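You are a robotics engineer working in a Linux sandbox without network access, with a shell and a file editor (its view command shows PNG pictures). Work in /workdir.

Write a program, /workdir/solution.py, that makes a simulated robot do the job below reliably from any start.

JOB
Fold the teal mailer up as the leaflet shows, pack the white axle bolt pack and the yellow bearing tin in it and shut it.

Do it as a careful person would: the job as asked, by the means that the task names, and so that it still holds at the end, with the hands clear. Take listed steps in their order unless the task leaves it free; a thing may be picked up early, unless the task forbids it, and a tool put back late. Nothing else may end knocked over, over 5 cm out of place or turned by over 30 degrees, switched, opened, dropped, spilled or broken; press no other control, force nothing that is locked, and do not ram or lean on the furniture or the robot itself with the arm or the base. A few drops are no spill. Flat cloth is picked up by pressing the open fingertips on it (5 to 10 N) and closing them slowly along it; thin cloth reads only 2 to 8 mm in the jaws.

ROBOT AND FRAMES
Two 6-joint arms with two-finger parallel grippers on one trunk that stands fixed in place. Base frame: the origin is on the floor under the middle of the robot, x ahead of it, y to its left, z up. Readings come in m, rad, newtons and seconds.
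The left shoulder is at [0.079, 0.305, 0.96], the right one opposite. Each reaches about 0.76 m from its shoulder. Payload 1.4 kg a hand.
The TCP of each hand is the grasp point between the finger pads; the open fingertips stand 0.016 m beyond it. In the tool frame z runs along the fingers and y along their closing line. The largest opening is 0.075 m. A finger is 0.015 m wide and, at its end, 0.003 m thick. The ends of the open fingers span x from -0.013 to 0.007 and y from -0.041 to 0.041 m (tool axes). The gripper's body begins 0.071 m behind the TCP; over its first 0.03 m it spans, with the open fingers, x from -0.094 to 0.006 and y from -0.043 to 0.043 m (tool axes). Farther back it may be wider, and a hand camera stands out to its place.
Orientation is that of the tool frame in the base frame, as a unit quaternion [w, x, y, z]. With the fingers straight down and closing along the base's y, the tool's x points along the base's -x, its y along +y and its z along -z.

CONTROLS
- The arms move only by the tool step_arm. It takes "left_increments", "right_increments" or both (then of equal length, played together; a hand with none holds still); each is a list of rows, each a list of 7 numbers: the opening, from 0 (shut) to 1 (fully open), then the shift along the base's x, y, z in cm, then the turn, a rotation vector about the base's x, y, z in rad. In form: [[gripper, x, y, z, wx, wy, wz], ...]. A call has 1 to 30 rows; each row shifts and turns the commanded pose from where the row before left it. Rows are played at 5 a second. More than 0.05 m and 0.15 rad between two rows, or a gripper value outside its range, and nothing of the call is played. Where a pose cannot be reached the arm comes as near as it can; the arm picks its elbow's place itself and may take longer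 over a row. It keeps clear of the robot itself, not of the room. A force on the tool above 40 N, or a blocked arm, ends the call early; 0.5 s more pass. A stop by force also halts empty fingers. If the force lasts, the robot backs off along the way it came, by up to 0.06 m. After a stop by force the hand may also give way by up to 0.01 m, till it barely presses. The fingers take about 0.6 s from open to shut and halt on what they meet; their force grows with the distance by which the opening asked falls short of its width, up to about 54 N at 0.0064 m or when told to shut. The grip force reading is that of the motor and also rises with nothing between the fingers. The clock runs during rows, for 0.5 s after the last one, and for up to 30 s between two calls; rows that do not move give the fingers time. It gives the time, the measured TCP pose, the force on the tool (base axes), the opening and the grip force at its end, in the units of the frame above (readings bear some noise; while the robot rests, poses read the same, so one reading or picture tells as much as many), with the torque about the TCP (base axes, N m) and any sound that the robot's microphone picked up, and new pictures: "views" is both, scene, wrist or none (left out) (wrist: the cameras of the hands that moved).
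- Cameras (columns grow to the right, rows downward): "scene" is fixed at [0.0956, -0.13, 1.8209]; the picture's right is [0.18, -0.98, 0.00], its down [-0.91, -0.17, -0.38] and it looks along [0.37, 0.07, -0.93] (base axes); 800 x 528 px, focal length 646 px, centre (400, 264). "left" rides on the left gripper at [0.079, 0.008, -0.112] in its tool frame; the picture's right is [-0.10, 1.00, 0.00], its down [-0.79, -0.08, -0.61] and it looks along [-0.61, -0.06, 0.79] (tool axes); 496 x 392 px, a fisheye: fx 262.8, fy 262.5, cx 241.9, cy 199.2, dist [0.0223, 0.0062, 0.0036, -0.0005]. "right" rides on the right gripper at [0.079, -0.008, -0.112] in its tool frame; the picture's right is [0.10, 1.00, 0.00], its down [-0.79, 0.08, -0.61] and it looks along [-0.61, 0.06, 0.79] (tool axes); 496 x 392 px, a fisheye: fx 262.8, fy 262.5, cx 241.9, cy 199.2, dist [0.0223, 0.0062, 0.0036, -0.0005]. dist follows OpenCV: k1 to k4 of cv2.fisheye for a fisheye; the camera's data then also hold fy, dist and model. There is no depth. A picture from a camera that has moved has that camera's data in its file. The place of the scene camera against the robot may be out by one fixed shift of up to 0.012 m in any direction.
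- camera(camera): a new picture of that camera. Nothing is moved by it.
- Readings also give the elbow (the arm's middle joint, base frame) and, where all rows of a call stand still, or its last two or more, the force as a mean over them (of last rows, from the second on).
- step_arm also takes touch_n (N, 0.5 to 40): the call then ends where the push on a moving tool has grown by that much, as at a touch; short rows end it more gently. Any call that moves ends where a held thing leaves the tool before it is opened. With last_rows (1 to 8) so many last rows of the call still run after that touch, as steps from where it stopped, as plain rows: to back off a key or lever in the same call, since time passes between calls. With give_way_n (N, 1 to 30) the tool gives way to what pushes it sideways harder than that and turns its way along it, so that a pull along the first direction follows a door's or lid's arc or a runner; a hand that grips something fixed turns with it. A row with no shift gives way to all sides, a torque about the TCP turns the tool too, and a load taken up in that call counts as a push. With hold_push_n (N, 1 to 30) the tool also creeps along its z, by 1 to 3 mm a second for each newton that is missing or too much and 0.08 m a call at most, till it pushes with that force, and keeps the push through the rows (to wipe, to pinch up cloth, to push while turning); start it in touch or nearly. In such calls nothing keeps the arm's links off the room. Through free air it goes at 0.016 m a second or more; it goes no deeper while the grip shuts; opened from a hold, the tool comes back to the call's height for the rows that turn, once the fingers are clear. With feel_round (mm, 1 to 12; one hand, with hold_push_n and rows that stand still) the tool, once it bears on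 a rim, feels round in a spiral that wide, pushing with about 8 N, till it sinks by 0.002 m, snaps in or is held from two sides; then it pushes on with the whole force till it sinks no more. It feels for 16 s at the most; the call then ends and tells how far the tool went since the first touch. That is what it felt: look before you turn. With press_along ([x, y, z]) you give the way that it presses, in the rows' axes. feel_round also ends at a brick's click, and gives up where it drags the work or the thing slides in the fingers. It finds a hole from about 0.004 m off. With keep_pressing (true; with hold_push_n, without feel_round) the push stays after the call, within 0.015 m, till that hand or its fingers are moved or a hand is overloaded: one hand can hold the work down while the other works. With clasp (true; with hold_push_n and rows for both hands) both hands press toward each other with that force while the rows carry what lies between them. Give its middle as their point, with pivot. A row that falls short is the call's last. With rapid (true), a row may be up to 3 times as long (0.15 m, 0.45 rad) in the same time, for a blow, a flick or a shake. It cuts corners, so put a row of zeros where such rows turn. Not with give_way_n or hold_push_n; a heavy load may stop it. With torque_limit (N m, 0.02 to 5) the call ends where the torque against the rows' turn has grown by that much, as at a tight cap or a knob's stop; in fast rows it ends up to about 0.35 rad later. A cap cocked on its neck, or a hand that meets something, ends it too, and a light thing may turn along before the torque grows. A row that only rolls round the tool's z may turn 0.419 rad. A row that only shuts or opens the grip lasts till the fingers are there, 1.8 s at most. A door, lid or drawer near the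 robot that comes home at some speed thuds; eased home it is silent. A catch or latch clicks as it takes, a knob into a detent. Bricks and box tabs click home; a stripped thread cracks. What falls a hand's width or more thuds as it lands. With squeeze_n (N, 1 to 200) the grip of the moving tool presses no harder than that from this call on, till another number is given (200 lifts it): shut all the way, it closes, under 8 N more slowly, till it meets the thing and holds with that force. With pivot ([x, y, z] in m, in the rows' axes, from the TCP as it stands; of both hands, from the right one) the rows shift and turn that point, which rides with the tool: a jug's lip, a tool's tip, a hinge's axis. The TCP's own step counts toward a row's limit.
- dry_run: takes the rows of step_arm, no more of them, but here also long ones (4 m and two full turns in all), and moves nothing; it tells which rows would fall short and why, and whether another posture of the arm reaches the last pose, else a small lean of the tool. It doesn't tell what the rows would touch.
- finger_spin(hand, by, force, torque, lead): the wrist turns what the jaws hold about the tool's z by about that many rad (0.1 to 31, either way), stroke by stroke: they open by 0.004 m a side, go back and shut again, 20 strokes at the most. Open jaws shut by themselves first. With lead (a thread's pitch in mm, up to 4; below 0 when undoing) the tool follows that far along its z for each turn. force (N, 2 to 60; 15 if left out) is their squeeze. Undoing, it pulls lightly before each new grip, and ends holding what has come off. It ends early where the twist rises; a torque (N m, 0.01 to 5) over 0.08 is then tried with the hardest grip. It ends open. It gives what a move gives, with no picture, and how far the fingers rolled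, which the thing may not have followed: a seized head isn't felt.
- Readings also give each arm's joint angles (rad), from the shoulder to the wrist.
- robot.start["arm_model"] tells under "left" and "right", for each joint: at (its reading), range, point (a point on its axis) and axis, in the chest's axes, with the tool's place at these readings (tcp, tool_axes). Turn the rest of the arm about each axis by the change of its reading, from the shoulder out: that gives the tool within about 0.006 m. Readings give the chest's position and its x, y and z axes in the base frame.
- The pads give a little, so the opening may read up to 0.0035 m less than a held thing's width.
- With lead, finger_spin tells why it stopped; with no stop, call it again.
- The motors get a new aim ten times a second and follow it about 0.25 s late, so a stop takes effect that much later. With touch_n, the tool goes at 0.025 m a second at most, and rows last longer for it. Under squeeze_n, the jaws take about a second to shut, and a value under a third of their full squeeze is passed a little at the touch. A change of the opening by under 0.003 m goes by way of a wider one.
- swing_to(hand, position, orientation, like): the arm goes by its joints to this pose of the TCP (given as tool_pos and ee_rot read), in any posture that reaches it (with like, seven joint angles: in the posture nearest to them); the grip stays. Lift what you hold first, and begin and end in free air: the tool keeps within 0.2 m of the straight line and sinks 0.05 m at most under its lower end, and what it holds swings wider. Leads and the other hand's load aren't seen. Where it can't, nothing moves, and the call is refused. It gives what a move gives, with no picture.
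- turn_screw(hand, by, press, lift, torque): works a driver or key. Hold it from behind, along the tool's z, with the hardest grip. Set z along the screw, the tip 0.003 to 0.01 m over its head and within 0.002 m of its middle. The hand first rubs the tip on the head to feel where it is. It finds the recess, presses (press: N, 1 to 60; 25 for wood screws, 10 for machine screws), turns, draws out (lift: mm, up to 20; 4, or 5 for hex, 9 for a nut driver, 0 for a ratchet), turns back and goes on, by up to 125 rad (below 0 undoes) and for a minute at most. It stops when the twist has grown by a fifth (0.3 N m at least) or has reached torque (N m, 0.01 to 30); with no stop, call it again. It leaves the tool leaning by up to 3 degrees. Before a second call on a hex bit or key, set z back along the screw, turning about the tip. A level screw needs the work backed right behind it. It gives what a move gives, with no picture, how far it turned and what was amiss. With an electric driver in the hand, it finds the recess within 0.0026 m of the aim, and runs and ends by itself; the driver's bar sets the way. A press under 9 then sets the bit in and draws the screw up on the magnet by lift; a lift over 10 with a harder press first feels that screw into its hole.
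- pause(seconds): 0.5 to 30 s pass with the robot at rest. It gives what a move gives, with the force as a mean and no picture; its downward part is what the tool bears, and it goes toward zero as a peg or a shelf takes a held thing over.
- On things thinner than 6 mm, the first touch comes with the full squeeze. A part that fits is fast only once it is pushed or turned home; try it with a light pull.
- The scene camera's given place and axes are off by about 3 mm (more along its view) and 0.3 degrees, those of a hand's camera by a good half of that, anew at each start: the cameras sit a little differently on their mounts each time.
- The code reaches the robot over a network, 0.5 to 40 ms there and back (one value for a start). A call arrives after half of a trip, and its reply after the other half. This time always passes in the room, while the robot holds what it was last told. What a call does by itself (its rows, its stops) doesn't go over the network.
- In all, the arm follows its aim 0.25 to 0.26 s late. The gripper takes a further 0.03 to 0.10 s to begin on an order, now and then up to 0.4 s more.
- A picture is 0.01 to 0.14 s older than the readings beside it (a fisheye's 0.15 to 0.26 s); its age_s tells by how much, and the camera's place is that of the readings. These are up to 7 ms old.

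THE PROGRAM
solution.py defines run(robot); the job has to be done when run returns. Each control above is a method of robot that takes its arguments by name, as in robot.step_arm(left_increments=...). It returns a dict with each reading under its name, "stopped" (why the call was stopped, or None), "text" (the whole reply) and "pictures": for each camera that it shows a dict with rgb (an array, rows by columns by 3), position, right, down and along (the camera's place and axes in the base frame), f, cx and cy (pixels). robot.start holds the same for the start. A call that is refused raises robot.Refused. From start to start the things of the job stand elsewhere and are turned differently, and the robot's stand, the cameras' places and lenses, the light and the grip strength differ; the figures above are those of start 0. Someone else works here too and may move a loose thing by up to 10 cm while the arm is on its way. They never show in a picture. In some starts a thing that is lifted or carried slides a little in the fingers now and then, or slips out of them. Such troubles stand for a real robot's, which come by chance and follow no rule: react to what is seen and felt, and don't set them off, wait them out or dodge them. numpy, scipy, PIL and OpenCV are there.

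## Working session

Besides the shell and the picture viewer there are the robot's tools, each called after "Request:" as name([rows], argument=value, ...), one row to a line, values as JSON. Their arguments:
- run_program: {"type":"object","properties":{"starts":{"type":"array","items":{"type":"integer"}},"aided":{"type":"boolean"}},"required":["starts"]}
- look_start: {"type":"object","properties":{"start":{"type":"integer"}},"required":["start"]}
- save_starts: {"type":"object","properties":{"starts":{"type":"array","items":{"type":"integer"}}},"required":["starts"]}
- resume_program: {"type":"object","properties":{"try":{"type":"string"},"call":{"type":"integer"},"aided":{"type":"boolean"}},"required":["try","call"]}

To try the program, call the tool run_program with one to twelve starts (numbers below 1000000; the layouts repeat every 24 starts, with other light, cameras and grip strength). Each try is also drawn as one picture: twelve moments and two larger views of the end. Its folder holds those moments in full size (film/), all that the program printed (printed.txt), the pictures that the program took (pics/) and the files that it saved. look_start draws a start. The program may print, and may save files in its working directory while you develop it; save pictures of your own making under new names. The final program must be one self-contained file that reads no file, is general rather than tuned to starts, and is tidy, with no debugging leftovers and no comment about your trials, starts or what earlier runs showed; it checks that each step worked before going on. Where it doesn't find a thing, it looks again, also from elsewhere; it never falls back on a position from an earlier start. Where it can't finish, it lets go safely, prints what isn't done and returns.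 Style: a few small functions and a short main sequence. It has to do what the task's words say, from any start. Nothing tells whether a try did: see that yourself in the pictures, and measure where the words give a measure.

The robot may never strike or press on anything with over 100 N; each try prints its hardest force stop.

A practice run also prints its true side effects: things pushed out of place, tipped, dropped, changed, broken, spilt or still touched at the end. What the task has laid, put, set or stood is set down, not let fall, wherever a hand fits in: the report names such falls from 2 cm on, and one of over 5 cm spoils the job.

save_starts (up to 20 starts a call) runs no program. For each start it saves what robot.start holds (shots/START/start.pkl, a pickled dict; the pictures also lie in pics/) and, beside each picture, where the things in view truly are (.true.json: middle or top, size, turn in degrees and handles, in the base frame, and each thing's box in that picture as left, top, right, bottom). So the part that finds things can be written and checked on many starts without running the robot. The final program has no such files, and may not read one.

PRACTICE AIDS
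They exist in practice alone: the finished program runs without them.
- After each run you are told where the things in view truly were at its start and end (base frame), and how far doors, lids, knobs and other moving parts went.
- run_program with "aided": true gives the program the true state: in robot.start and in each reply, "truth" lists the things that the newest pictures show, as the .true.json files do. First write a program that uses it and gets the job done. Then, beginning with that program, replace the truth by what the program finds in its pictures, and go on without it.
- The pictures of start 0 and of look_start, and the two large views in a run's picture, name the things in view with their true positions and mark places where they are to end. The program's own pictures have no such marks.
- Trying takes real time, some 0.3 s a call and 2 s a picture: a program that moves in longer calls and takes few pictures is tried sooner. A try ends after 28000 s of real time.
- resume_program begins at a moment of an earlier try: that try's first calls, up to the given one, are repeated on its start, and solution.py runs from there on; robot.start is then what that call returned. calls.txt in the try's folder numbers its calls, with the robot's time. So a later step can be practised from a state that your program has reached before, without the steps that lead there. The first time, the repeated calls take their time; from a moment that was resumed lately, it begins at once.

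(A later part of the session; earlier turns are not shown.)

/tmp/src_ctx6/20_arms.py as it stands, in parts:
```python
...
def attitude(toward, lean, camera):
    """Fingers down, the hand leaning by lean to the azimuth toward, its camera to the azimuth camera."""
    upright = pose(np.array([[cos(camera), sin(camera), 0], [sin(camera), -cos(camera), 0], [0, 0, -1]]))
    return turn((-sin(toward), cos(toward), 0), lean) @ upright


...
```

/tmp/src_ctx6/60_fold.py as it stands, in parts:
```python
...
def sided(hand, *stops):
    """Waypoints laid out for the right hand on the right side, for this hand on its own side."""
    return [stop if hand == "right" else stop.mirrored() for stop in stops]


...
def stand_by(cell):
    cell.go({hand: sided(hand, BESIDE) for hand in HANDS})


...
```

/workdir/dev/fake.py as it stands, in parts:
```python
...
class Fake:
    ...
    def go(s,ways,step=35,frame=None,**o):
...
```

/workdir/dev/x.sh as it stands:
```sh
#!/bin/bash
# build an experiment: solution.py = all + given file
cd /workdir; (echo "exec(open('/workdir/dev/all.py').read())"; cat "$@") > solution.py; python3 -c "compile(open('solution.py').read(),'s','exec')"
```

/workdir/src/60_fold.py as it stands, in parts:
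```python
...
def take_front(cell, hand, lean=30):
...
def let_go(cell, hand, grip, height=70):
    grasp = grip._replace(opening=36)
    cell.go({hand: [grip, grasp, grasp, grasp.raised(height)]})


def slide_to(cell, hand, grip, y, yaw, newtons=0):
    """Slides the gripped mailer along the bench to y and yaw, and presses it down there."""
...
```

```bash
cd /workdir; cat src/60_fold.py src/70_shut.py
```

```text
# ---------------------------------------------------------------- front and back wall

def prying(angle, width, opening, newtons=0, lever=0):
    """The waypoint at which the hand, astride the front wall, has rocked by angle on its inner fingertip."""
    toe = np.array([40, -52, CARD])
    T = turn(U, -angle, toe) @ tip_at(toe, attitude(-90, 2.3, 0), -width / 2)
    return Stop(T, opening, (0, 0, -newtons), (0, lever, TIP))


def pry_front(cell):
    """Pinches the front wall between its edge and the floor and rocks it up, which leaves a gap under it."""
    cell.go({"right": [prying(0, 73, JAW).raised(h) for h in (40, 10)]})
    cell.go({"right": [prying(0, 73, JAW), prying(0, 73, JAW, 22, -8)]}, step=8)
    cell.say("pressed", ["right"], ["front"], -1)  # dev
    cell.go({"right": [prying(0, 71, 0, 22, -8)] * 7}, squeeze_n=14)
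    cell.say("shut", ["right"], ["front"], -1)  # dev
    cell.go({"right": [prying(26, 69, 0, 22, -36)] * 6}, step=5)
    cell.say("rocked", ["right"], ["front"], -1, "right")  # dev
    cell.go({"right": [prying(26, JAW, JAW, 22, -36)] * 2 + [prying(26, JAW, JAW), prying(5, JAW, JAW).raised(40)]},
            squeeze_n=200)


def push_front(cell):
    """Slips a finger under the front wall and folds it well past upright, from where it springs back."""
    hold, scoop = holding((-52, 5), attitude(180, 35, -110), 0, 16), attitude(-80, 38, 0)
    entry = [at((22, v, w), scoop, 40, 1) for v, w in ((-132, 40), (-132, 9), (-111, 8))]
    arc = [scooping("front", {"front": a}, (22, -120.5), scoop, 40, 1, 11, 5) for a in (22, 36, 50)]
    arc += [pushing("front", {"front": a}, (22, -108), attitude(toward, lean, 0), 40, 1, newtons)
            for a, toward, lean, newtons in ((65, -80, 38, 6), (82, -65, 36, 6), (100, -50, 32, 6), (120, -35, 29, 6),
                                             (136, -25, 28, 7), (146, -25, 28, 12))]
    cell.go({"left": [hold.raised(80), hold.raised(70)], "right": [entry[0].raised(40), entry[0]]})
    press_down(cell, "left", hold)
    cell.go({"right": entry[1:] + arc}, step=8)
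    cell.arms.wait(15)
    cell.say("held", HANDS, ["front"], 1, "right")  # dev
    cell.go({"right": [stop.eased() for stop in arc[-2:2:-1]] + [arc[3].raised(70)]}, step=10)
    lift_off(cell, "left", hold)
    cell.folds["front"] = 88
    stand_by(cell)


def fold_front(cell):
    cell.go({"left": sided("left", BESIDE), "right": [prying(5, JAW, JAW).raised(40)]})
    for _ in range(8):
        angle = cell.angle("right", "front")
        if angle > 81:
            return
        if angle > 13:
            push_front(cell)
        else:
            pry_front(cell)
            cell.moved(2, 1)
    raise Trouble("the front wall does not stand")


def gripping_front(hand, angle, lean=30):
    """The waypoint at which the fingers hold the front wall beside the notch."""
    T = turn(U, 90 - angle, np.array([0, -61.5, CARD / 2]))
    return sided(hand, at((45, -61.5, 30), attitude(0, lean, 0)).moved(T))[0]


def take_front(cell, hand, lean=30):
    for _ in range(3):
        grip = gripping_front(hand, cell.folds["front"], lean)
        hover = grip._replace(opening=36).raised(60)
        cell.go({hand: [hover]})
        cell.track(hand, {"front": 3})
        cell.go({hand: [hover, hover.raised(-60)]})
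        cell.grip(hand, 0)
        if 1 < cell.arms.width(hand) < 6:
            return grip
        let_go(cell, hand, grip)
    raise Trouble("the front wall could not be gripped")


def let_go(cell, hand, grip, height=70):
    grasp = grip._replace(opening=36)
    cell.go({hand: [grip, grasp, grasp, grasp.raised(height)]})


def slide_to(cell, hand, grip, y, yaw, newtons=0):
    """Slides the gripped mailer along the bench to y and yaw, and presses it down there."""
    place = (cell.bench, y, yaw)
    cell.go({hand: [grip.raised(2)]}, step=20, frame=on_table(*place))
    cell.go({hand: [grip, grip.plus(0, 0, -newtons)]}, step=8, frame=on_table(*place))
    cell.moved(4, 2, place)
    cell.track(hand, {"front": 3})


ROD = attitude(0, 70, -90)


def behind_lid(angle, newtons, radius=130, A=ROD, u=82):
    """The waypoint at which the right hand's shut fingers, coming from the side, bear on the back of the lid."""
    stop = at((u, 61.5 + radius * cos(angle), radius * sin(angle)), A)
    return stop.plus(0, -newtons * sin(angle), newtons * cos(angle))


def raise_back(cell):
    """Tilts the blank by its front wall to get a finger under the lid, then lifts the back wall by it."""
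    hold = holding((-20, 22), attitude(228, 28, 180), 0, 13)
    grip = take_front(cell, "left")
    slide_to(cell, "left", grip, 25, -107)
    cell.go({"left": [grip.moved(turn(V, -12, np.array([-221.5, 0, 0])))],
             "right": [at((180, 190, w), ROD) for w in (70, 23)]}, step=15)
    cell.go({"right": [at((78, 190, 23), ROD)]}, step=15)
    cell.say("under", HANDS, ["front", "back"], 0)  # dev
    cell.go({"left": [grip.raised(4)]}, step=8)
    let_go(cell, "left", grip.raised(4))
    cell.say("free", HANDS, ["front", "back", "lid", "right wing"], 0, "right")  # dev
    cell.go({"left": [hold.raised(80), hold.raised(25)]})
    cell.go({"left": [hold.raised(-2), hold], "right": [behind_lid(11, 1)]}, step=6)
    cell.go({"right": [behind_lid(a, n) for a, n in ((28, 2), (46, 2.3), (64, 2.3), (82, 2.3))]}, step=10)
    cell.arms.wait(3)
    cell.say("raised", HANDS, ["back", "lid", "right wing"], 0, "scene")  # dev
    cell.go({"right": [behind_lid(a, 0) for a in (60, 30)]}, step=12)
    lift_off(cell, "left", hold)
    cell.folds["back"] = 42


def push_back(cell):
    """Folds the back wall by the lid well past upright, from where it springs back."""
    hold = holding((-198, -5), attitude(190, 38, 190), 75, 16)
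    arc = [behind_lid(a, n, r, attitude(0, lean, -90), 76).plus(0, 0, -1.5 * (80 < a < 130)) for a, n, r, lean in (
        (30, 0, 110, 70), (50, .5, 100, 70), (72, 2, 95, 68), (92, 3, 90, 65), (112, 3.4, 85, 60), (130, 4, 80, 55),
        (146, 8, 76, 52))]
    cell.go({"left": [hold.raised(90)]})
    press_down(cell, "left", hold)
    cell.go({"right": arc}, step=10)
    cell.arms.wait(15)
    cell.say("held", HANDS, ["back", "lid", "right wing", "left wing", "right back ear", "front"], 0, "scene")  # dev
    away = behind_lid(72, 0, 95)
    cell.go({"right": [stop.eased() for stop in arc[:2:-1]] + [away, away.moved(shift(110, 0, 20))]}, step=15)
    lift_off(cell, "left", hold)
    cell.folds.update({"back": 88, "left back ear": -16, "right back ear": -16})


def fold_back(cell):
    for _ in range(4):
        if cell.folds.get("back", 0) < 30:
            raise_back(cell)
            cell.moved(6, 3)
            cell.track("left", {"front": 3, "back": 6, "lid": 4}, ["back"])
        else:
            cell.go({"right": [behind_lid(30, 0).moved(shift(100, 0, 20)), behind_lid(30, 0)]})
        if cell.folds["back"] >= 30:
            push_back(cell)
        else:
            cell.go({"right": [behind_lid(30, 0).moved(shift(100, 0, 20))]})
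        stand_by(cell)
        cell.moved(4, 2)
        cell.track("right", {"front": 3, "back": 4, "right front ear": 6, "right back ear": 6})
        if cell.angle("scene", "back", {"lid": 2}) > 80:
            return
    raise Trouble("the back wall does not stand")


# ---------------------------------------------------------------- ears and side walls

def nudge_back(cell, hand):
    """Drags the back wall upright again by its ear's upper edge; the crease's friction keeps it there."""
    A = attitude(-55, 54, -140)
    path = [at((87, v, w), A, force=force) for v, w, force in (
        (20, 80, (0, 0, 0)), (50, 68, (0, 0, 0)), (50, 54, (0, 0, -3)), (30, 47, (0, -1.5, -3.5)), (22, 68, (0, 0, 0)))]
    cell.go({hand: sided(hand, path[0].moved(shift(70, 0, 0)), *path[:2])})
    cell.go({hand: sided(hand, *path[2:])}, step=8)
    cell.go({hand: sided(hand, path[-1].moved(shift(110, -20, 10)))})


def ear_push(wall, wall_angle, angle, newtons):
    """The waypoint at which the shut fingers have swept the wall's ear round by angle."""
    if wall == "front":
        place, A = (137, -84), attitude(5, 45, 5)
    else:
        toward, lean = (np.interp(angle, (90, 130), ends) for ends in ((-25, -38), (56, 65)))
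        place, A = (139, 84), attitude(toward, lean, -120)
    ear = f"right {wall} ear"
    return pushing(ear, {wall: wall_angle, ear: angle}, place, A, 0, 0, newtons)


def fold_ear(cell, hand, wall):
    """Sweeps an ear round till it nearly lies against its wall, from where it springs back to square."""
    ear, wall_angle = f"{hand} {wall} ear", cell.folds[wall]
    start = cell.folds.get(ear, 0) - 22
    entry = ear_push(wall, wall_angle, start, 0)
    sweep = [ear_push(wall, wall_angle - (wall == "back") * max(0, a - 100) / 4, a, min(2, (a - start) / 30))
             for a in np.arange(152, start, -20)[::-1]]
    cell.go({hand: sided(hand, entry.moved(shift(45, 0, 40)), entry.moved(shift(35, 0, 0)), entry)})
    cell.go({hand: sided(hand, *sweep)}, step=10)
    cell.arms.wait(10)
    cell.say("held", [hand], [wall, ear], 0, hand)  # dev
    back = [ear_push(wall, wall_angle, a, 0) for a in (140, 110, 75)]
    cell.go({hand: sided(hand, *back, back[-1].moved(shift(70, 0, 50)))}, step=20)
    cell.folds[ear] = 90


def side_attitude(lean):
    return turn(U, 24) @ attitude(0, lean, -90)


def side_push(outer, over, lean, opening, newtons):
    """The waypoint at which the inner finger pushes on the inner wall, which is bent over by that much."""
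    folds = {"right outer": outer, "right top": over / 2, "right inner": over / 2}
    return pushing("right inner", folds, (203, -22), side_attitude(lean), opening, 1, newtons)


def rolling(over):
    """The waypoint at which the inner finger has turned the inner wall by over, the other one backing the outer wall."""
    top = min(90, .7 * over)
    T = panel_poses({"right outer": 90, "right top": top, "right inner": over - top})["right inner"]
    inner, outer = apply(T, (204, -22, -CARD / 2)), np.array([100.5, -22, 22])
    gap = inner - outer
    lean = np.degrees(np.arctan2(gap[2], -gap[0])) * np.clip((185 - over) / 40, 0, 1) - np.clip(over - 150, 0, 10)
    force = (2.5 * T[:3, 0] + 4 * T[:3, 2]) * np.clip((175 - over) / 80, 0, 1)
    return at(inner, side_attitude(lean), np.linalg.norm(gap), 1, force)


def seat_tabs(cell, hand):
    """Pinches the double wall and rocks the hand inward, which draws the inner wall down until its tabs click."""
    for lean, push in ((-8, 0), (-16, 5), (4, 0), (-20, 8), (4, 0), (-24, 12)):
        cell.go({hand: sided(hand, *[at((94, -22, 22), side_attitude(lean), 0, 0, (0, 0, -push))] * 4)}, step=8)
        cell.say(f"seat {lean}", [hand], [hand + n for n in (" outer", " top", " inner")], SIDE[hand], hand if push else None)  # dev
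    grasp = at((94, -22, 22), side_attitude(0))
    cell.go({hand: sided(hand, grasp, *[grasp._replace(opening=34).raised(h) for h in (0, 0, 90)])})


def roll_side(cell, hand, grip):
    """Tilts the mailer to get a finger under the side, lifts that, and rolls its inner wall over the ears."""
    holder = other(hand)
    pivot = -SIDE[hand] * (98 if cell.folds.get(holder + " outer") else 221.5)
    tilt = np.degrees(42 / (221.5 + abs(pivot)))
    cell.go({holder: [grip.moved(turn(V, -SIDE[hand] * tilt, np.array([pivot, 0, 0])))],
             hand: sided(hand, at((255, -22, 60), side_attitude(52)), at((255, -22, 16), side_attitude(52)))}, step=20)
    cell.go({hand: sided(hand, at((188, -22, 16), side_attitude(52)))}, step=15)
    cell.go({holder: [grip, grip.plus(0, 0, -12)]}, step=8)
    names = [hand + n for n in (" outer", " top", " inner", " front ear", " back ear")] + ["back", "front"]  # dev
    cell.say("down", HANDS, names, 0, hand)  # dev
    stages = ((22, 15, 52, 0, 1), (48, 18, 52, 0, 1.5), (72, 18, 52, 0, 1.8), (90, 25, 52, 30, 2.5), (91, 58, 48, 62, 3.5))
    cell.go({hand: sided(hand, *[side_push(*stage) for stage in stages])}, step=10)
    cell.say("up", [hand], names, SIDE[hand], hand)  # dev
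    cell.go({hand: sided(hand, *map(rolling, (85, 105, 125, 145, 160, 160)))}, step=6)
    cell.say("rolled", [hand], names, SIDE[hand], hand)  # dev


def build_side(cell, hand):
    holder = other(hand)
    grip = take_front(cell, holder)
    slide_to(cell, holder, grip, 0, -90, 12)
    cell.track(hand, {"front": 2, "back": 4, hand + " front ear": 6, hand + " back ear": 6})
    for wall in ("front", "back"):
        until(lambda: cell.angle(hand, f"{hand} {wall} ear", {wall: 3}) > 75, lambda: fold_ear(cell, hand, wall),
              f"the {hand} {wall} ear does not stay folded")
    nudge_back(cell, hand)
    cell.say("ears", HANDS, None, 0, "scene")  # dev
    clicks = cell.arms.clicks
    roll_side(cell, hand, grip)
    seat_tabs(cell, hand)
    let_go(cell, holder, grip)
    stand_by(cell)
    cell.say("side", [], None, 0, "scene")  # dev
    if cell.arms.clicks == clicks:
        raise Trouble(f"the {hand} wall's tabs did not click home")
    cell.folds.update({hand + " outer": 90, hand + " top": 82, hand + " inner": 98})
    cell.moved(5, 2)
    cell.track(hand, {"front": 3, "back": 3})


# ---------------------------------------------------------------- shutting

UPRIGHT = {"back": 90}


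def turning(panel, grip, angle, lid=0):
    """The waypoint at which a grip on a panel of the upright lid has folded that panel by angle."""
    folded = panel_poses({**UPRIGHT, "lid": lid, panel: angle})[panel]
    return grip.moved(folded @ inverse(panel_poses(UPRIGHT)[panel]))


def withdrawn(stop, distance, opening):
    return Stop(stop.pose @ shift(0, 0, -distance), opening)


def curling(angle, gap=0):
    """The waypoint at which one fingertip has folded the wing by angle, the other one backing the lid."""
    T = panel_poses({**UPRIGHT, "right wing": angle})["right wing"]
    tip = apply(T, (124, 192, -CARD / 2 - gap))
    opening = 63 - tip[1] + np.interp(angle, (105, 140), (16, 0))
    return at(tip, attitude(0, 58, 0), opening, 1, T[:3, 2] * np.interp(angle, (55, 90, 120, 160), (0, 3, 4, 2)) * (1, .5, 0))


def fold_wing(cell, hand):
    """Turns a wing halfway in a pinch, then squeezes it toward the lid, from where it springs back to square."""
    grip = at((112, 61.5, 132), attitude(0, 55, 0))
    arc = [turning("right wing", grip, a) for a in range(0, 106, 15)]
    cell.go({hand: sided(hand, withdrawn(grip, 55, 50), withdrawn(grip, 0, 50))})
    cell.grip(hand, 0)
    names = [hand + " wing", "lid", "back", "tuck"]  # dev
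    cell.go({hand: sided(hand, *arc, arc[-1], arc[-1], arc[-1])}, step=20)
    cell.say("turned", HANDS, names, 0, hand)  # dev
    entry = curling(50, 12)
    cell.go({hand: sided(hand, *arc[6:3:-1], *[withdrawn(arc[4], d, 30) for d in (0, 0, 50)], withdrawn(entry, 45, entry.opening), entry)}, step=25)
    cell.go({hand: sided(hand, *map(curling, (60, 80, 100, 120, 140, 158, 158)))}, step=8)
    cell.arms.wait(10)
    cell.say("curled", [hand], names, SIDE[hand], hand)  # dev
    away = curling(80, 8).eased()
    cell.go({hand: sided(hand, *[curling(a).eased() for a in (140, 120, 100)], away, withdrawn(away, 70, away.opening))}, step=15)
    cell.folds[hand + " wing"] = 92


def crease_tuck(cell):
    """Bends the tuck flap only so far that it keeps the spring which will hold the lid shut."""
    grip = at((56, 61.5, 203), attitude(0, 26, 0))
    arc = [turning("tuck", grip, a, 2 - a / 18) for a in range(0, 91, 15)]
    around = withdrawn(grip, 0, 56)
    cell.go({"right": [around.moved(shift(90, 0, 0)), around]})
    cell.grip("right", 0)
    cell.go({"right": arc}, step=18)
    cell.arms.wait(10)
    cell.say("turned", HANDS, ["tuck", "lid", "back"], 0, "right")  # dev
    loose = turning("tuck", grip, 54, 5)
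    cell.go({"right": [loose] + [withdrawn(loose, d, 30) for d in (0, 0, 45)] + [BESIDE.raised(80)]}, step=20)
    cell.folds["tuck"] = 54
    cell.say("free", HANDS, ["tuck", "lid", "back"], 0, "right")  # dev


def fork(lid, tuck, press=0, lean=48, opening=None, tilt=None):
    """The waypoint at which one fingertip lies on the lid and the other on the tuck flap, astride their crease."""
    poses = panel_poses({**UPRIGHT, "lid": lid, "tuck": tuck})
    rear, front = apply(poses["lid"], (35, 205, -CARD / 2)), apply(poses["tuck"], (35, 275, -CARD / 2))
    chord = front - rear
    tilt = np.degrees(np.arctan2(-chord[2], -chord[1])) if tilt is None else tilt
    stop = at(rear, turn(U, tilt) @ attitude(0, lean, 0), opening or np.linalg.norm(chord), -1, (0, 0, -press))
    return stop._replace(pose=stop.pose @ shift(-6, 0, 0), point=(6, 0, TIP))


def pinch_corner(cell):
    names = ["tuck", "lid", "back", "front", "left wing", "right wing"]  # dev
    entry = fork(-4, 54, 0, 48, JAW, -60).moved(shift(0, 6, 3))
    cell.go({"right": [entry.moved(shift(110, 0, 0)), entry]})
    cell.go({"right": [fork(6, 54), fork(6, 54, 2.5)]}, step=6)
    cell.say("entry", ["right"], names, -1, "right")  # dev
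    cell.go({"right": [fork(6, tuck, press) for tuck, press in ((68, 4.5), (80, 5.5), (92, 6), (104, 6), (116, 5), (126, 4), (135, 3))]}, step=8)
    cell.say("pinched", ["right"], names, -1, "right")  # dev


def tuck_in(cell):
    names = ["tuck", "lid", "back", "front", "left wing", "right wing"]  # dev
    cell.go({"right": [fork(lid, 135, 1.5, lean) for lid, lean in ((20, 46), (35, 42), (50, 38), (62, 34), (72, 30))]}, step=16)
    cell.say("in", ["right"], names, -1, "right")  # dev
    cell.go({"right": [fork(74, 100, 2.5, 28, 42, 20), fork(78, 100, 3, 25, 56, 0)]}, step=12)
    cell.say("upright", ["right"], names, -1, "right")  # dev
    stop = fork(90, 90, 7, 25, 56, -8)
    cell.go({"right": [stop, stop]}, step=6)
    cell.say("down", ["right"], names, -1, "right")  # dev
    cell.arms.wait(15)
    cell.go({"right": [stop.eased(), stop.raised(70)]}, step=10)
    cell.folds.update(lid=90, tuck=90)
    cell.say("shut", ["right"], names, 0, "right")  # dev


def fold_wings(cell):
    for hand in HANDS:
        holder = other(hand)
        grip = take_front(cell, holder, 42)
        slide_to(cell, holder, grip, 20 * SIDE[hand], -90 - 15 * SIDE[hand], 10)
        cell.track("scene", {"back": 2, "lid": 2})
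        until(lambda: cell.angle(hand, hand + " wing", {"lid": 3}) > 82, lambda: fold_wing(cell, hand),
              f"the {hand} wing does not stay folded")
        if hand == "right":
            crease_tuck(cell)
            slide_to(cell, holder, grip, 40, -116)
        let_go(cell, holder, grip, 40)
        stand_by(cell, [holder] if hand == "right" else HANDS)


def shut(cell):
    cell.track("right", {"back": 3, "lid": 4, "tuck": 5})
    pinch_corner(cell)
    tuck_in(cell)
    stand_by(cell)
    cell.moved(8, 3)
    cell.say("end", [], None, 0, "scene")  # dev
    if cell.angle("right", "lid", {"front": 3}) < 85:
        raise Trouble("the lid does not stay shut")
```

```bash
cd /workdir; cat dev/lab.py dev/all.py dev/t.py dev/fake.py dev/check.py
```

```text
# practice helpers (dev only)
import pickle,os,glob,time as _time
TRUE_NAMES={'front wall':'front','back wall':'back','lid':'lid','tuck flap':'tuck'}
for _s in SIDE:
    TRUE_NAMES.update({f'{_s} front ear':f'{_s} front ear',f'{_s} back ear':f'{_s} back ear',f'{_s} lid wing':f'{_s} wing',f'{_s} outer wall':f'{_s} outer',f'{_s} wall top':f'{_s} top',f'{_s} inner wall':f'{_s} inner'})
class Spy:
    """wraps the robot: logs replies and truth, keeps state for resuming"""
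    def __init__(s,r): s.r=r;s.start=r.start;s.Refused=r.Refused;s.log=[];s.folds={};s.B=None;s.tilt=0;s.things={};s.states={};s.fresh=set();s.eat(r.start)
    def eat(s,r):
        t=r.get('truth') or []
        if isinstance(t,dict): t=t['things']
        if t: s.fresh=set()
        for q in t:
            s.things[q['name']]=q;n=TRUE_NAMES.get(q['name'][12:])
            if n and 'now' in q: s.folds[n]=q['now'];s.fresh.add(n)
            if q['name']=='teal mailer': s.B=on_table(1000*q['centre'][0],1000*q['centre'][1],q['yaw']);s.tilt=q['tilt'];s.z=q['centre'][2];s.fresh.add('floor')
    def __getattr__(s,n):
        f=getattr(s.r,n)
        def g(**k):
            r=f(**k);s.eat(r);s.log.append(n);s.last=r
            if n!='dry_run':
                x=[l for l in r['text'].split('\n') if l and not l.startswith(('left_','right_','chest','time','Pictures','picture','stops so far')) and 'joints allow' not in l]
                if (x and n!='camera') or r['stopped']: log('  |',len(s.log),(r['stopped'] or ' | '.join(x))[:130])
            return r
        return g
import copy
class LabArms(Arms):
    def move(s,ways,step=35,**o):
        for h,w in ways.items():
            for T,_ in w:
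                if T is not None and joint_room(h,T)<0: log('LIMIT',h,T[:3,3].round(),round(joint_room(h,T),2))
        ok=super().move(ways,step,**o);s.lab.snap();return ok
    def wait(s,t): super().wait(t);s.lab.snap()
def log(*a): print(*a,file=open('log.txt','a'))
class Lab(Cell):
    cams=True
    def __init__(s,robot):
        s.spy=Spy(robot);a=LabArms(s.spy);a.lab=s;super().__init__(a);s.keep={};s.n=0;s.base=0
        if robot.start['time']>0:
            k=s.key();best=None
            for f in sorted(glob.glob('/workdir/runs/*/states.pkl'))[::-1][:80]:
                try: S=pickle.load(open(f,'rb'))
                except Exception: continue
                for q,st in S.items():
                    d=.1*abs(q[0]-k[0])+500*(abs(np.subtract(q[1],k[1])).max()+abs(np.subtract(q[2],k[2])).max())
                    if len(st)==10 and(best is None or d<best[0]): best=(d,f,st)
                if best and best[0]<.15: break
            if best[0]>2.5: raise SystemError(f'NO STATE {k} {best[:2]}')
            a.aim,a.opening,s.keep,s.spy.folds,s.spy.B,s.state,s.spread,s.folds,s.edge,s.load=best[2];s.base=s.keep['calls'];log('resumed',s.base)
    def key(s): r=s.arms.reply;return (round(r['time'],1),tuple(np.round(r['right_tool_pos'],3)),tuple(np.round(r['left_tool_pos'],3)))
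    def snap(s):
        s.keep['calls']=s.base+len(s.spy.log)
        s.spy.states[s.key()]=copy.deepcopy((s.arms.aim,s.arms.opening,s.keep,s.spy.folds,s.spy.B,s.state,s.spread,s.folds,s.edge,s.load))
    def save(s): pickle.dump(s.spy.states,open('states.pkl','wb'))
    def note(s,cam,view,seen,folds,share):
        s.n=s.base+len(s.spy.log);cv2.imwrite(f'fit{s.n:03d}.jpg',overlay(view,seen,folds,f'{s.n} {share:.2f}'));s._last=(seen,folds,share)
    def err(s):
        sp=s.spy
        if sp.B is None or 'floor' not in sp.fresh: return ''
        D=inverse(s.box)@sp.B;return f" box({D[0,3]:.0f},{D[1,3]:.0f},{yaw_of(D):.0f}"+(f",t{sp.tilt},z{sp.z*1000-741:.0f})" if sp.tilt else ')')
    def look(s,cam,loose={},doubted=()):
        b0=s.box;pre=copy.deepcopy((s.state,s.spread,s.folds,{q:v for q,v in s.arms.reply.items() if q!='pictures'}))
        q=super().look(cam,loose,doubted);D=inverse(b0)@s.box;sp=s.spy
        if loose or doubted or not q: pickle.dump((cam,loose,doubted,pre,sp.last,dict(sp.folds),sp.B),open(f'look{s.n:03d}.pkl','wb'))
        log(f'  look{s.n} {cam[0]} {s._last[2]:.2f}{"" if q else " FAIL"} moved({D[0,3]:.0f},{D[1,3]:.0f},{yaw_of(D):.0f}){s.err()}',' '.join(f"{short(n)}:{s._last[1].get(n,0):.0f}({sp.folds.get(n,0):.0f}{'' if n in sp.fresh else '?'})" for n in {**dict.fromkeys(doubted),**loose}));s.snap();return q
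    def say(s,tag='',hands=HANDS,names=None,finger=0,cam=None):
        if cam and s.cams and 'truth' in s.spy.start: s.spy.camera(camera=cam)
        sp=s.spy;Bi=inverse(s.box);r=s.arms.reply;s.snap();t=f"#{s.base+len(sp.log)} t{r['time']:.0f} {tag}:"
        for h in hands: t+=f" {h[0]}{apply(Bi@s.tool(h),[0,finger*s.arms.width(h)/2,TIP]).round().astype(int).tolist()} w{s.arms.width(h):.0f} F{(-Bi[:3,:3]@r[h+'_force']).round().astype(int).tolist()}"
        if cam and s.cams: t+=s.err()+' '+' '.join(f"{short(n)}{'=' if n in sp.fresh else '~'}{sp.folds[n]:.0f}" for n in names or sp.folds if n in sp.folds and(names or abs(sp.folds[n])>1.5))
        log(t.replace(', ',','))
def short(n): return ''.join(w[0] for w in n.split()) if ' ' in n else n
def lab(robot,steps,cams=True):
    import traceback
    c=Lab(robot);c.cams=cams
    try:
        for st in steps:
            f,*a=st if isinstance(st,tuple) else (st,)
            log(f'== {f.__name__}',*[getattr(x,'name',x) for x in a],'from call',c.base+len(c.spy.log),'place',c.place.round());f(c,*a);c.snap();c.save()
        print('done',c.base+len(c.spy.log))
    except Exception as e:
        log(traceback.format_exc()[-600:]);print('FAILED in',f.__name__,repr(e)[:100])
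    c.save()
import glob as _g
for _f in sorted(_g.glob('/workdir/src/*.py'))+['/workdir/dev/check.py','/workdir/dev/lab.py']: exec(compile(open(_f).read(),_f,'exec'))
exec(open('/workdir/dev/all.py').read());exec(open('/workdir/dev/fake.py').read())
TRAY={'front':88,'back':90,**{f'{s} {n}':v for s in SIDE for n,v in (('front ear',90),('back ear',90),('outer',90),('top',82),('inner',98))}}
_t=turning
def turning(panel,grip,angle,lid=0):
    st=_t(panel,grip,angle,lid);f={panel:angle,'lid':lid};_REC[st.pose.round(3).tobytes()]=f;_REC[st.mirrored().pose.round(3).tobytes()]={n.replace('right','left'):v for n,v in f.items()};return st
_c=curling
def curling(a,gap=0):
    st=_c(a,gap);_REC[st.pose.round(3).tobytes()]={'right wing':a};_REC[st.mirrored().pose.round(3).tobytes()]={'left wing':a};return st
_k=fork
def fork(lid,tuck,*a):
    st=_k(lid,tuck,*a);_REC[st.pose.round(3).tobytes()]={'lid':max(lid,0),'tuck':tuck};return st
def whole(edge):
    c=Fake(max(406,edge+130),0,-90,quiet=True);c.edge=edge;c.bench=max(398,edge+100)
    _s=seat_tabs
    def st(cell,h): _s(cell,h);cell.arms.clicks+=2
    globals()['seat_tabs']=st
    pry_front(c);push_front(c);fold_back(c);build_side(c,'right');build_side(c,'left');fold_wings(c);shut(c);globals()['seat_tabs']=_s
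    return c
if __name__=='__main__': whole(int(sys.argv[1]))
# offline run of the job's motions: joint room and clearances (dev only)
import sys
_REC={}
def _wrap(f):
    def g(panel,folds,*a,**k):
        st=f(panel,folds,*a,**k);_REC[st.pose.round(3).tobytes()]=dict(folds);_REC[st.mirrored().pose.round(3).tobytes()]={n.replace('right','left'):v for n,v in folds.items()};return st
    return g
pushing=_wrap(pushing);scooping=_wrap(scooping)
class FakeArms:
    def __init__(s): s.opening={h:75 for h in HANDS};s.clicks=0
    def wait(s,t): pass
    def width(s,h): return max(2.2,s.opening[h])
class Fake:
    def __init__(s,x=430,y=0,yaw=-90,folds={},lim=8,quiet=False):
        s.place=np.array([x,y,yaw],float);s.bench=x;s.edge=x-100;s.folds=dict(folds);s.now=dict(folds);s.arms=FakeArms();s.lim=lim;s.quiet=quiet;s.frames=[];s._f=dict(folds)
        s.T={h:s.box@at((SIDE[h]*200,-30,150),attitude(90-90*SIDE[h],20,-90)).pose for h in HANDS}
    @property
    def box(s): return on_table(*s.place)
    def tool(s,h): return s.T[h]
    def look(s,*a,**k): return 1
    def check(s,*a,**k): return True
    def moved(s,a,b,p=None):
        if p is not None: s.place=np.array(p,float)
    def track(s,*a,**k): pass
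    def angle(s,c,n,*a): return s.folds.get(n,0)
    def say(s,*a,**k): pass
    def grip(s,h,o,**k): s.arms.opening[h]=o
    def go(s,ways,step=35,frame=None,**o):
        F=s.box if frame is None else frame;worst={}
        for n,v in s.folds.items():
            if s._f.get(n)!=v: s.now[n]=v
        s._f=dict(s.folds)
        def note(k,d,i):
            if k not in worst or d<worst[k][0]: worst[k]=(d,i)
        for i in range(max(map(len,ways.values()))):
            st={h:w[i].moved(F) for h,w in ways.items() if i<len(w)};rec=[_REC.get(w[i].pose.round(3).tobytes()) for h,w in ways.items() if i<len(w)]
            f0=dict(s.now)
            for r in rec:
                if r: s.now.update(r)
            n=max(1,min(8,int(max(max(np.linalg.norm(d[:3])/15,np.linalg.norm(d[3:])/10) for d in [difference(q.pose,s.T[h]) for h,q in st.items()]))))
            for h,q in st.items():
                s.arms.opening[h]=q.opening if q.opening is not None else s.arms.opening[h]
                note(h[0]+' room',100*joint_room(h,straining(h,q.pose,q.force,apply(q.pose,q.point))),i)
            for t in np.arange(1,n+1)/n:
                T={h:between(s.T[h],st[h].pose,t) if h in st else s.T[h] for h in HANDS};f={k:f0.get(k,0)+t*(v-f0.get(k,0)) for k,v in s.now.items()};PP=panel_poses(f);Wd={}
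                for h in HANDS:
                    pts,names=hand_points(s.arms.opening[h]);w=apply(T[h],pts);sp=arm_spheres(h,T[h]);Wd[h]=(w,sp)
                    if h not in st and not any(rec): continue
                    note(h[0]+' room',100*joint_room(h,T[h]),i)
                    far=np.array([m[0]!='f' or m[2] not in'01' for m in names]);j=np.argmin(np.where(far,w[:,2],9e9));note(f'{h[0]} table',w[j,2]-TABLE,f'{i}{names[j]}')
                    for m,(_,_,_,O) in PANELS.items():
                        Ti=inverse(F@PP[m]);q=apply(Ti,w);near=abs(q[:,2])<s.lim+2
                        if near.any():
                            d=poly_dist(q[near],O);j=np.argmin(d)
                            if m!='floor' or far[near][j]: note(f'{h[0]} {m}',d[j],f'{i}{names[near][j]}')
                        if len(sp): note(f'{h[0]} {m}',poly_dist(apply(Ti,sp),O).min()-38,f'{i}arm')
                from scipy.spatial import cKDTree as K
                (a,sa),(b,sb)=Wd.values();d=K(a).query(b)[0].min()
                if len(sa) and len(sb): d=min(d,K(sa).query(b)[0].min()-38,K(sb).query(a)[0].min()-38,K(sa).query(sb)[0].min()-76)
                note('hands',d,i)
            for h,q in st.items(): s.T[h]=q.pose
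            s.frames.append((F,dict(s.now),{h:(s.T[h],s.arms.opening[h]) for h in HANDS}))
        fr=sys._getframe(1);fr=fr.f_back if fr.f_code.co_name in('press_down','lift_off','both') else fr
        t=' '.join(f'[{k} {d:.0f} @{i}]' for k,(d,i) in worst.items() if d<(30 if k=='hands' else 15 if 'room' in k else s.lim))
        t=' '.join(f'[{k} {d:.0f} @{i}]' for k,(d,i) in worst.items() if d<(30 if k=='hands' else 15 if 'room' in k else s.lim) and not(s.quiet and str(i)[-3:] in("f-0","f+0")and d>-1.9))
        if t or not s.quiet: print(f'{fr.f_code.co_name}:{fr.f_lineno} ({len(s.frames)-1})',t)
        return True
    def show(s,idx,**k): cv2.imwrite('/tmp/v.png',np.hstack([draw(*s.frames[i],**k) for i in idx]))
# offline clearance + viewer (dev only)
def _box(x0,x1,y0,y1,z0,z1): return np.array([(x,y,z) for x in(x0,x1) for y in(y0,y1) for z in(z0,z1)],float)
def _fill(V,n=4):
    g=np.linspace(0,1,n);a,b,c=[m.ravel()[:,None] for m in np.meshgrid(g,g,g,indexing='ij')]
    return sum(V[4*i+2*j+k]*(a if i else 1-a)*(b if j else 1-b)*(c if k else 1-c) for i in(0,1) for j in(0,1) for k in(0,1))
def hand_parts(op):
    P={}
    S=[(0,-5,3),(10,-13,5),(20,-22,7),(40,-38,11),(60,-58,17),(80,-97,22)]
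    for sg in(-1,1):
        for i in range(len(S)-1):
            (s0,x0,t0),(s1,x1,t1)=S[i],S[i+1];h=op/2
            o=lambda t:min(h+t,max(46,h+3))
            P[f'f{"+" if sg>0 else "-"}{i}']=np.array([(x,sg*y,16-s) for s,xm,t in((s0,x0,t0),(s1,x1,t1)) for x in(xm,6) for y in(h,o(t))],float)
    P['body']=_box(-98,8,-48,48,-100,-68); P['motor']=_box(-74,-15,-29,29,-166,-100)
    P['bar']=_box(-15,79,-10,10,-133,-118); P['cam']=_box(66,97,-20,20,-133,-103)
    return P
_HP={}
def hand_points(op):
    k=round(op)
    if k not in _HP:
        P=hand_parts(k);pts=[_fill(v,4 if n[0]=='f' else 6) for n,v in P.items()]
        _HP[k]=(np.vstack(pts),np.concatenate([[n]*len(p) for n,p in zip(P,pts)]))
    return _HP[k]
def arm_spheres(h,T):
    r=joints(h,T)
    if r is None: return np.zeros((0,3))
    E,J,Wr=r[1]; return np.vstack([np.linspace(E,J,10),np.linspace(J,Wr,4)])
def poly_dist(q,O):
    O=np.array(O,float);A=O;D=np.roll(O,-1,0)-O;rel=q[:,None,:2]-A
    t=np.clip((rel*D).sum(2)/(D*D).sum(1),0,1);d=np.linalg.norm(rel-t[...,None]*D,axis=2).min(1)
    y0,y1=A[:,1],A[:,1]+D[:,1];cr=((y0>q[:,1:2])!=(y1>q[:,1:2]))&(q[:,:1]<A[:,0]+(q[:,1:2]-y0)*D[:,0]/np.where(D[:,1]==0,1e-9,D[:,1]))
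    return np.hypot(np.where(cr.sum(1)%2,0,d),q[:,2])-1.5
def clear(B,folds,hands,lim=12,skip=()):
    """hands: {h:(T_world,op)} -> text of near things"""
    PP=panel_poses(folds);out=[];W_={}
    for h,(T,op) in hands.items():
        pts,names=hand_points(op);w=apply(T,pts);sp=arm_spheres(h,T);W_[h]=(w,sp)
        r=joints(h,T);m=joint_room(h,T)
        s=f'{h[0]} room {m:.2f}'+('' if r is None or m>.25 else f' q{np.argmin(np.minimum(r[0]-JOINT_LOW,JOINT_HIGH-r[0]))+1}')
        far=np.array([n[0]!='f' or n[2] not in'01' for n in names])
        i=np.argmin(np.where(far,w[:,2],9e9))
        if w[i,2]-TABLE<lim: s+=f' table:{names[i]}={w[i,2]-TABLE:.0f}'
        if len(sp) and sp[:,2].min()-38-TABLE<lim: s+=f' table:arm={sp[:,2].min()-38-TABLE:.0f}'
        for n,(_,_,_,O) in PANELS.items():
            if n in skip: continue
            Ti=inverse(B@PP[n]);d=poly_dist(apply(Ti,w),O);i=np.argmin(d);j=np.argmin(np.where(far,d,9e9))
            if d[j]<lim: s+=f' [{n}:{names[j]}={d[j]:.0f}]'
            elif d[i]<lim/2: s+=f' ({n}:{d[i]:.0f})'
            if len(sp):
                d=poly_dist(apply(Ti,sp),O).min()-38
                if d<lim: s+=f' [{n}:arm={d:.0f}]'
        out.append(s)
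    if len(W_)==2:
        from scipy.spatial import cKDTree as K
        (a,sa),(b,sb)=W_.values();d=K(a).query(b)[0].min()
        if len(sa) and len(sb): d=min(d,K(sa).query(b)[0].min()-38,K(sb).query(a)[0].min()-38,K(sa).query(sb)[0].min()-76)
        out.append(f'hands {d:.0f}')
    return ' | '.join(out)
def draw(B,folds,hands,size=330,k=.55,views=((-90,90),(-90,0),(0,0))):
    from scipy.spatial import ConvexHull
    PP=panel_poses(folds);Bi=inverse(B);polys=[]
    for n,(_,_,_,O) in PANELS.items(): polys.append((apply(PP[n],np.c_[np.array(O,float),np.zeros(len(O))]),(150,160,60),0))
    for h,(T,op) in hands.items():
        col=(90,90,200) if h=='right' else (200,120,90)
        for n,v in hand_parts(op).items(): polys.append((apply(Bi@T,v),col,1))
        for c in arm_spheres(h,T)[5:]: polys.append((apply(Bi,c[None]),col,2))
    ims=[]
    for az,el in views:
        e=np.array([cos(az)*cos(el),sin(az)*cos(el),sin(el)]);r=np.array([-sin(az),cos(az),0]);u=np.cross(e,r)
        im=np.full((size,size,3),255,np.uint8);c0=np.array([0,0,110])
        pr=lambda P:np.int32(np.c_[size/2+k*(P-c0)@r,size/2-k*(P-c0)@u]*8)
        if el<10: y=int(size/2+k*110);cv2.line(im,(0,y),(size,y),(0,0,0),1)
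        for P,col,kind in sorted(polys,key=lambda p:(p[0]@e).mean()):
            q=pr(P);o=im.copy()
            if kind==2: cv2.circle(o,tuple(map(int,q[0])),int(38*k*8),col,-1,cv2.LINE_AA,3);im=cv2.addWeighted(o,.2,im,.8,0);continue
            if kind: q=cv2.convexHull(q)
            cv2.fillPoly(o,[q],col,cv2.LINE_AA,3);im=cv2.addWeighted(o,.5,im,.5,0);cv2.polylines(im,[q],True,(40,40,40),1,cv2.LINE_AA,3)
        ims.append(im)
    return np.vstack(ims)
def overlay(view,box,folds,text=''):
    im=(255*(view.rgb[...,::-1]/255)**.7).clip(0,255).astype(np.uint8).copy()
    im[view.hidden>0]=im[view.hidden>0]*.7+np.array([60,0,60])
    _,px,_,_,bey=visible_edges(view,box,folds)
    for p,b in zip(px,bey): cv2.circle(im,tuple(int(v) for v in np.rint(p)),1 if b<0 else 0,(0,0,255) if b<0 else (0,255,255),-1)
    cv2.putText(im,text,(4,14),0,.5,(255,255,255),1);return im
def read_tool(r,h):
    w,x,y,z=r[h+'_ee_rot'];return pose(Rotation.from_quat([x,y,z,w]).as_matrix(),1000*np.array(r[h+'_tool_pos']))
def grid(ims,cols,out='/tmp/m.png',sc=1):
    h=max(i.shape[0] for i in ims);w=max(i.shape[1] for i in ims)
    G=np.zeros((h*((len(ims)+cols-1)//cols),w*cols,3),np.uint8)
    for k,i in enumerate(ims): G[k//cols*h:k//cols*h+i.shape[0],k%cols*w:k%cols*w+i.shape[1]]=i
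    cv2.imwrite(out,cv2.resize(G,None,fx=sc,fy=sc,interpolation=cv2.INTER_AREA) if sc!=1 else G)
def mingap(B,folds,h,T,op,skip=('floor',),tips=False):
    PP=panel_poses(folds);pts,names=hand_points(op);far=np.array([n[0]!='f' or n[2] not in'01' for n in names])
    w=apply(T,pts);sp=arm_spheres(h,T);best=(w[far,2].min()-TABLE,'table')
    if len(sp): best=min(best,(sp[:,2].min()-38-TABLE,'table arm'))
    for n,(_,_,_,O) in PANELS.items():
        if n in skip: continue
        Ti=inverse(B@PP[n]);best=min(best,(poly_dist(apply(Ti,w if tips else w[far]),O).min(),n))
        if len(sp): best=min(best,(poly_dist(apply(Ti,sp),O).min()-38,n+' arm'))
    return best
```

View /workdir/start0/pics/000_scene.png

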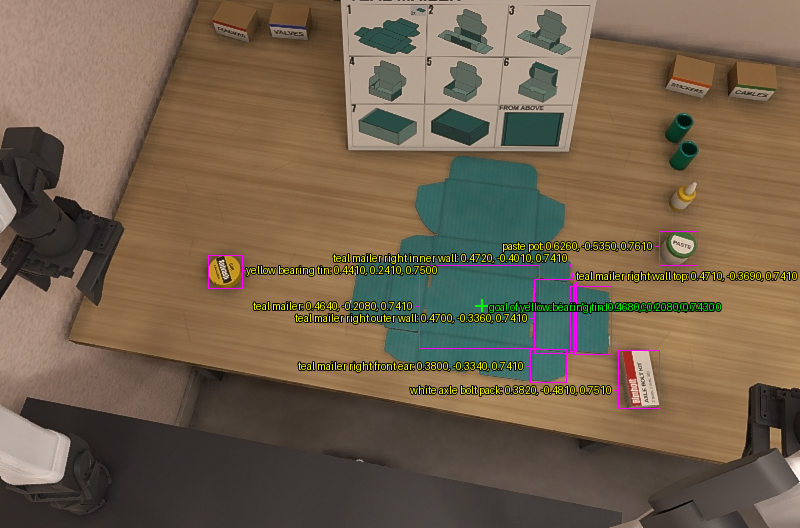

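```bash
cd /workdir; python3 dev/t.py 220 2>&1 | cut -c1-220; ls runs | tail -5; ls runs/045_start4 | head -30
```

```text
push_front:35 (36) [l front 8 @10f-2]
raise_back:106 (53) [r table 7 @1body]
raise_back:108 (54) [r table 7 @0body]
push_back:131 (82) [r right wing -1 @1f-3]
slide_to:86 (95) [l left front ear 4 @0f-2]
fold_ear:190 (100) [r right front ear 0 @2f-2]
fold_ear:190 (116) [r right back ear -0 @2f-3]
fold_ear:191 (126) [r right front ear 6 @8f-3] [r right back ear -1 @0f-2]
fold_ear:195 (130) [r right front ear 4 @0f-3]
roll_side:234 (139) [l front -1 @0f-2]
roll_side:243 (153) [r right front ear -1 @4f-2] [r right outer -1 @4f-1] [r right top -1 @4f-2] [r right inner -1 @0f+1] [hands 29 @5]
seat_tabs:223 (157) [r right top -1 @0f-2] [r right inner -1 @0f-3]
seat_tabs:223 (161) [r right top -1 @0f-2] [r right inner -1 @0f+3] [hands 26 @0]
seat_tabs:223 (165) [r right outer -1 @0f-2] [r right top -1 @0f-2] [r right inner -1 @0f+3]
seat_tabs:223 (169) [r right top -1 @0f-3] [r right inner -1 @0f+4] [hands 14 @0]
seat_tabs:223 (173) [r right outer -1 @0f-1] [r right top -1 @0f-3] [r right inner -1 @0f+3]
seat_tabs:223 (177) [r right outer -1 @0f-1] [r right top -1 @0f-2] [r right inner -1 @0f-3] [hands 2 @1]
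seat_tabs:226 (181) [r right top -1 @0f-2] [r right inner -1 @0f+3] [hands 30 @0]
fold_ear:190 (195) [l left front ear 0 @2f+2]
fold_ear:190 (211) [l left back ear -0 @2f+3]
fold_ear:191 (221) [l left front ear 6 @8f+3] [l left back ear -1 @0f+2]
fold_ear:195 (225) [l left front ear 4 @0f-3]
roll_side:234 (234) [r front -1 @0f-2]
roll_side:243 (248) [l left front ear -1 @4f+2] [l left outer -1 @4f+1] [l left top -1 @4f+2] [l left inner -1 @0f-1] [hands 29 @5]
seat_tabs:223 (252) [l left top -1 @0f+2] [l left inner -1 @0f+3]
seat_tabs:223 (256) [l left top -1 @0f+2] [l left inner -1 @0f-3] [hands 26 @0]
seat_tabs:223 (260) [l left outer -1 @0f+2] [l left top -1 @0f+2] [l left inner -1 @0f-3]
seat_tabs:223 (264) [l left top -1 @0f+3] [l left inner -1 @0f-4] [hands 14 @0]
seat_tabs:223 (268) [l left outer -1 @0f+1] [l left top -1 @0f+3] [l left inner -1 @0f-3]
seat_tabs:223 (272) [l left outer -1 @0f+1] [l left top -1 @0f+2] [l left inner -1 @0f+3] [hands 2 @0]
seat_tabs:226 (276) [l left top -1 @0f+2] [l left inner -1 @0f-3] [hands 30 @0]
take_front:70 (284) [r right top 6 @1f-3] [r right inner 6 @1f-3]
slide_to:86 (285) [r right top 7 @0f-3] [r right inner 7 @0f-3]
slide_to:87 (287) [r right top 6 @0f-3] [r right inner 6 @0f-3]
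fold_wing:30 (289) [r right top 6 @1f-3] [r right inner 6 @1f-3]
fold_wing:33 (300) [r right top 6 @0f-3] [r right inner 6 @0f-3]
fold_wing:36 (308) [r right top 6 @0f-3] [r right inner 6 @0f-3]
fold_wing:37 (315) [l lid -1 @4f+1] [l tuck -1 @5f+4] [r right top 6 @0f-3] [r right inner 6 @0f-3]
fold_wing:41 (320) [l lid -1 @0f+1] [l tuck -1 @0f+3] [r right top 6 @0f-3] [r right inner 6 @0f-3]
let_go:80 (324) [r right top 6 @0f-3] [r right inner 6 @0f-3]
take_front:70 (328) [l left top 6 @1f+3] [l left inner 6 @1f+3]
slide_to:86 (329) [l left top 7 @0f+3] [l left inner 7 @0f+3]
slide_to:87 (331) [l left top 6 @0f+3] [l left inner 6 @0f+3]
fold_wing:30 (333) [l left top 6 @1f+3] [l left inner 6 @1f+3]
fold_wing:33 (344) [l left top 6 @0f+3] [l left inner 6 @0f+3]
fold_wing:36 (352) [l left top 6 @0f+3] [l left inner 6 @0f+3]
fold_wing:37 (359) [l left top 6 @0f+3] [l left inner 6 @0f+3] [r lid -1 @4f-1] [r tuck -1 @5f-4]
fold_wing:41 (364) [l left top 6 @0f+3] [l left inner 6 @0f+3] [r lid -1 @0f-1] [r tuck -1 @0f-3]
crease_tuck:52 (373) [r room 9 @6] [l left top 6 @0f+3] [l left inner 6 @0f+3]
crease_tuck:56 (378) [l left top 6 @0f+3] [l left inner 6 @0f+3]
slide_to:86 (379) [l front -1 @0f-1] [l left top 7 @0f+3] [l left inner 7 @0f+3]
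slide_to:87 (381) [l left top 6 @0f+3] [l left inner 6 @0f+3]
let_go:80 (385) [l left top 6 @0f+3] [l left inner 6 @0f+3]
stand_by:60 (386) [l tuck 4 @0body]
041_start4
042_start4
043_start4
044_start4
045_start4
calls.txt
film
film.png
pics
printed.txt
solution.py
states.pkl
```

```bash
cd /workdir; python3 - <<'E'
import re
p='src/60_fold.py';s=open(p).read()
s=s.replace("((-8, 0), (-16, 5), (4, 0), (-20, 8), (4, 0), (-24, 12))","((-8, 0), (-16, 5), (4, 0), (-20, 9))")
s=s.replace("    grip = take_front(cell, holder)\n    slide_to(cell, holder, grip, 0, -90, 12)","    grip = take_front(cell, holder, 36)\n    slide_to(cell, holder, grip, 0, -90, 12)")
open(p,'w').write(s)
p='src/70_shut.py';s=open(p).read()
s=s.replace("""        let_go(cell, holder, grip, 40)
        stand_by(cell, [holder] if hand == "right" else HANDS)""","""        let_go(cell, holder, grip, 40)
        cell.go({holder: sided(holder, at((170, -70, 90), attitude(0, 35, -20), 36))})
        stand_by(cell, [holder] if hand == "right" else HANDS)""")
open(p,'w').write(s)
E
python3 dev/t.py 220 2>&1 | cut -c1-220 | grep -E "hands|room|stand_by|fold_wings"
cat > dev/e19.py <<'E'
def run(robot): lab(robot,[survey,(park,PACK),(park,TIN),lay_straight])
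E
dev/x.sh dev/e19.py
```

```text
seat_tabs:223 (169) [r right top -1 @0f-3] [r right inner -1 @0f+4] [hands 24 @0]
seat_tabs:223 (256) [l left top -1 @0f+3] [l left inner -1 @0f-4] [hands 24 @0]
crease_tuck:52 (358) [r room 9 @6] [l left top 6 @0f+3] [l left inner 6 @0f+3]
```

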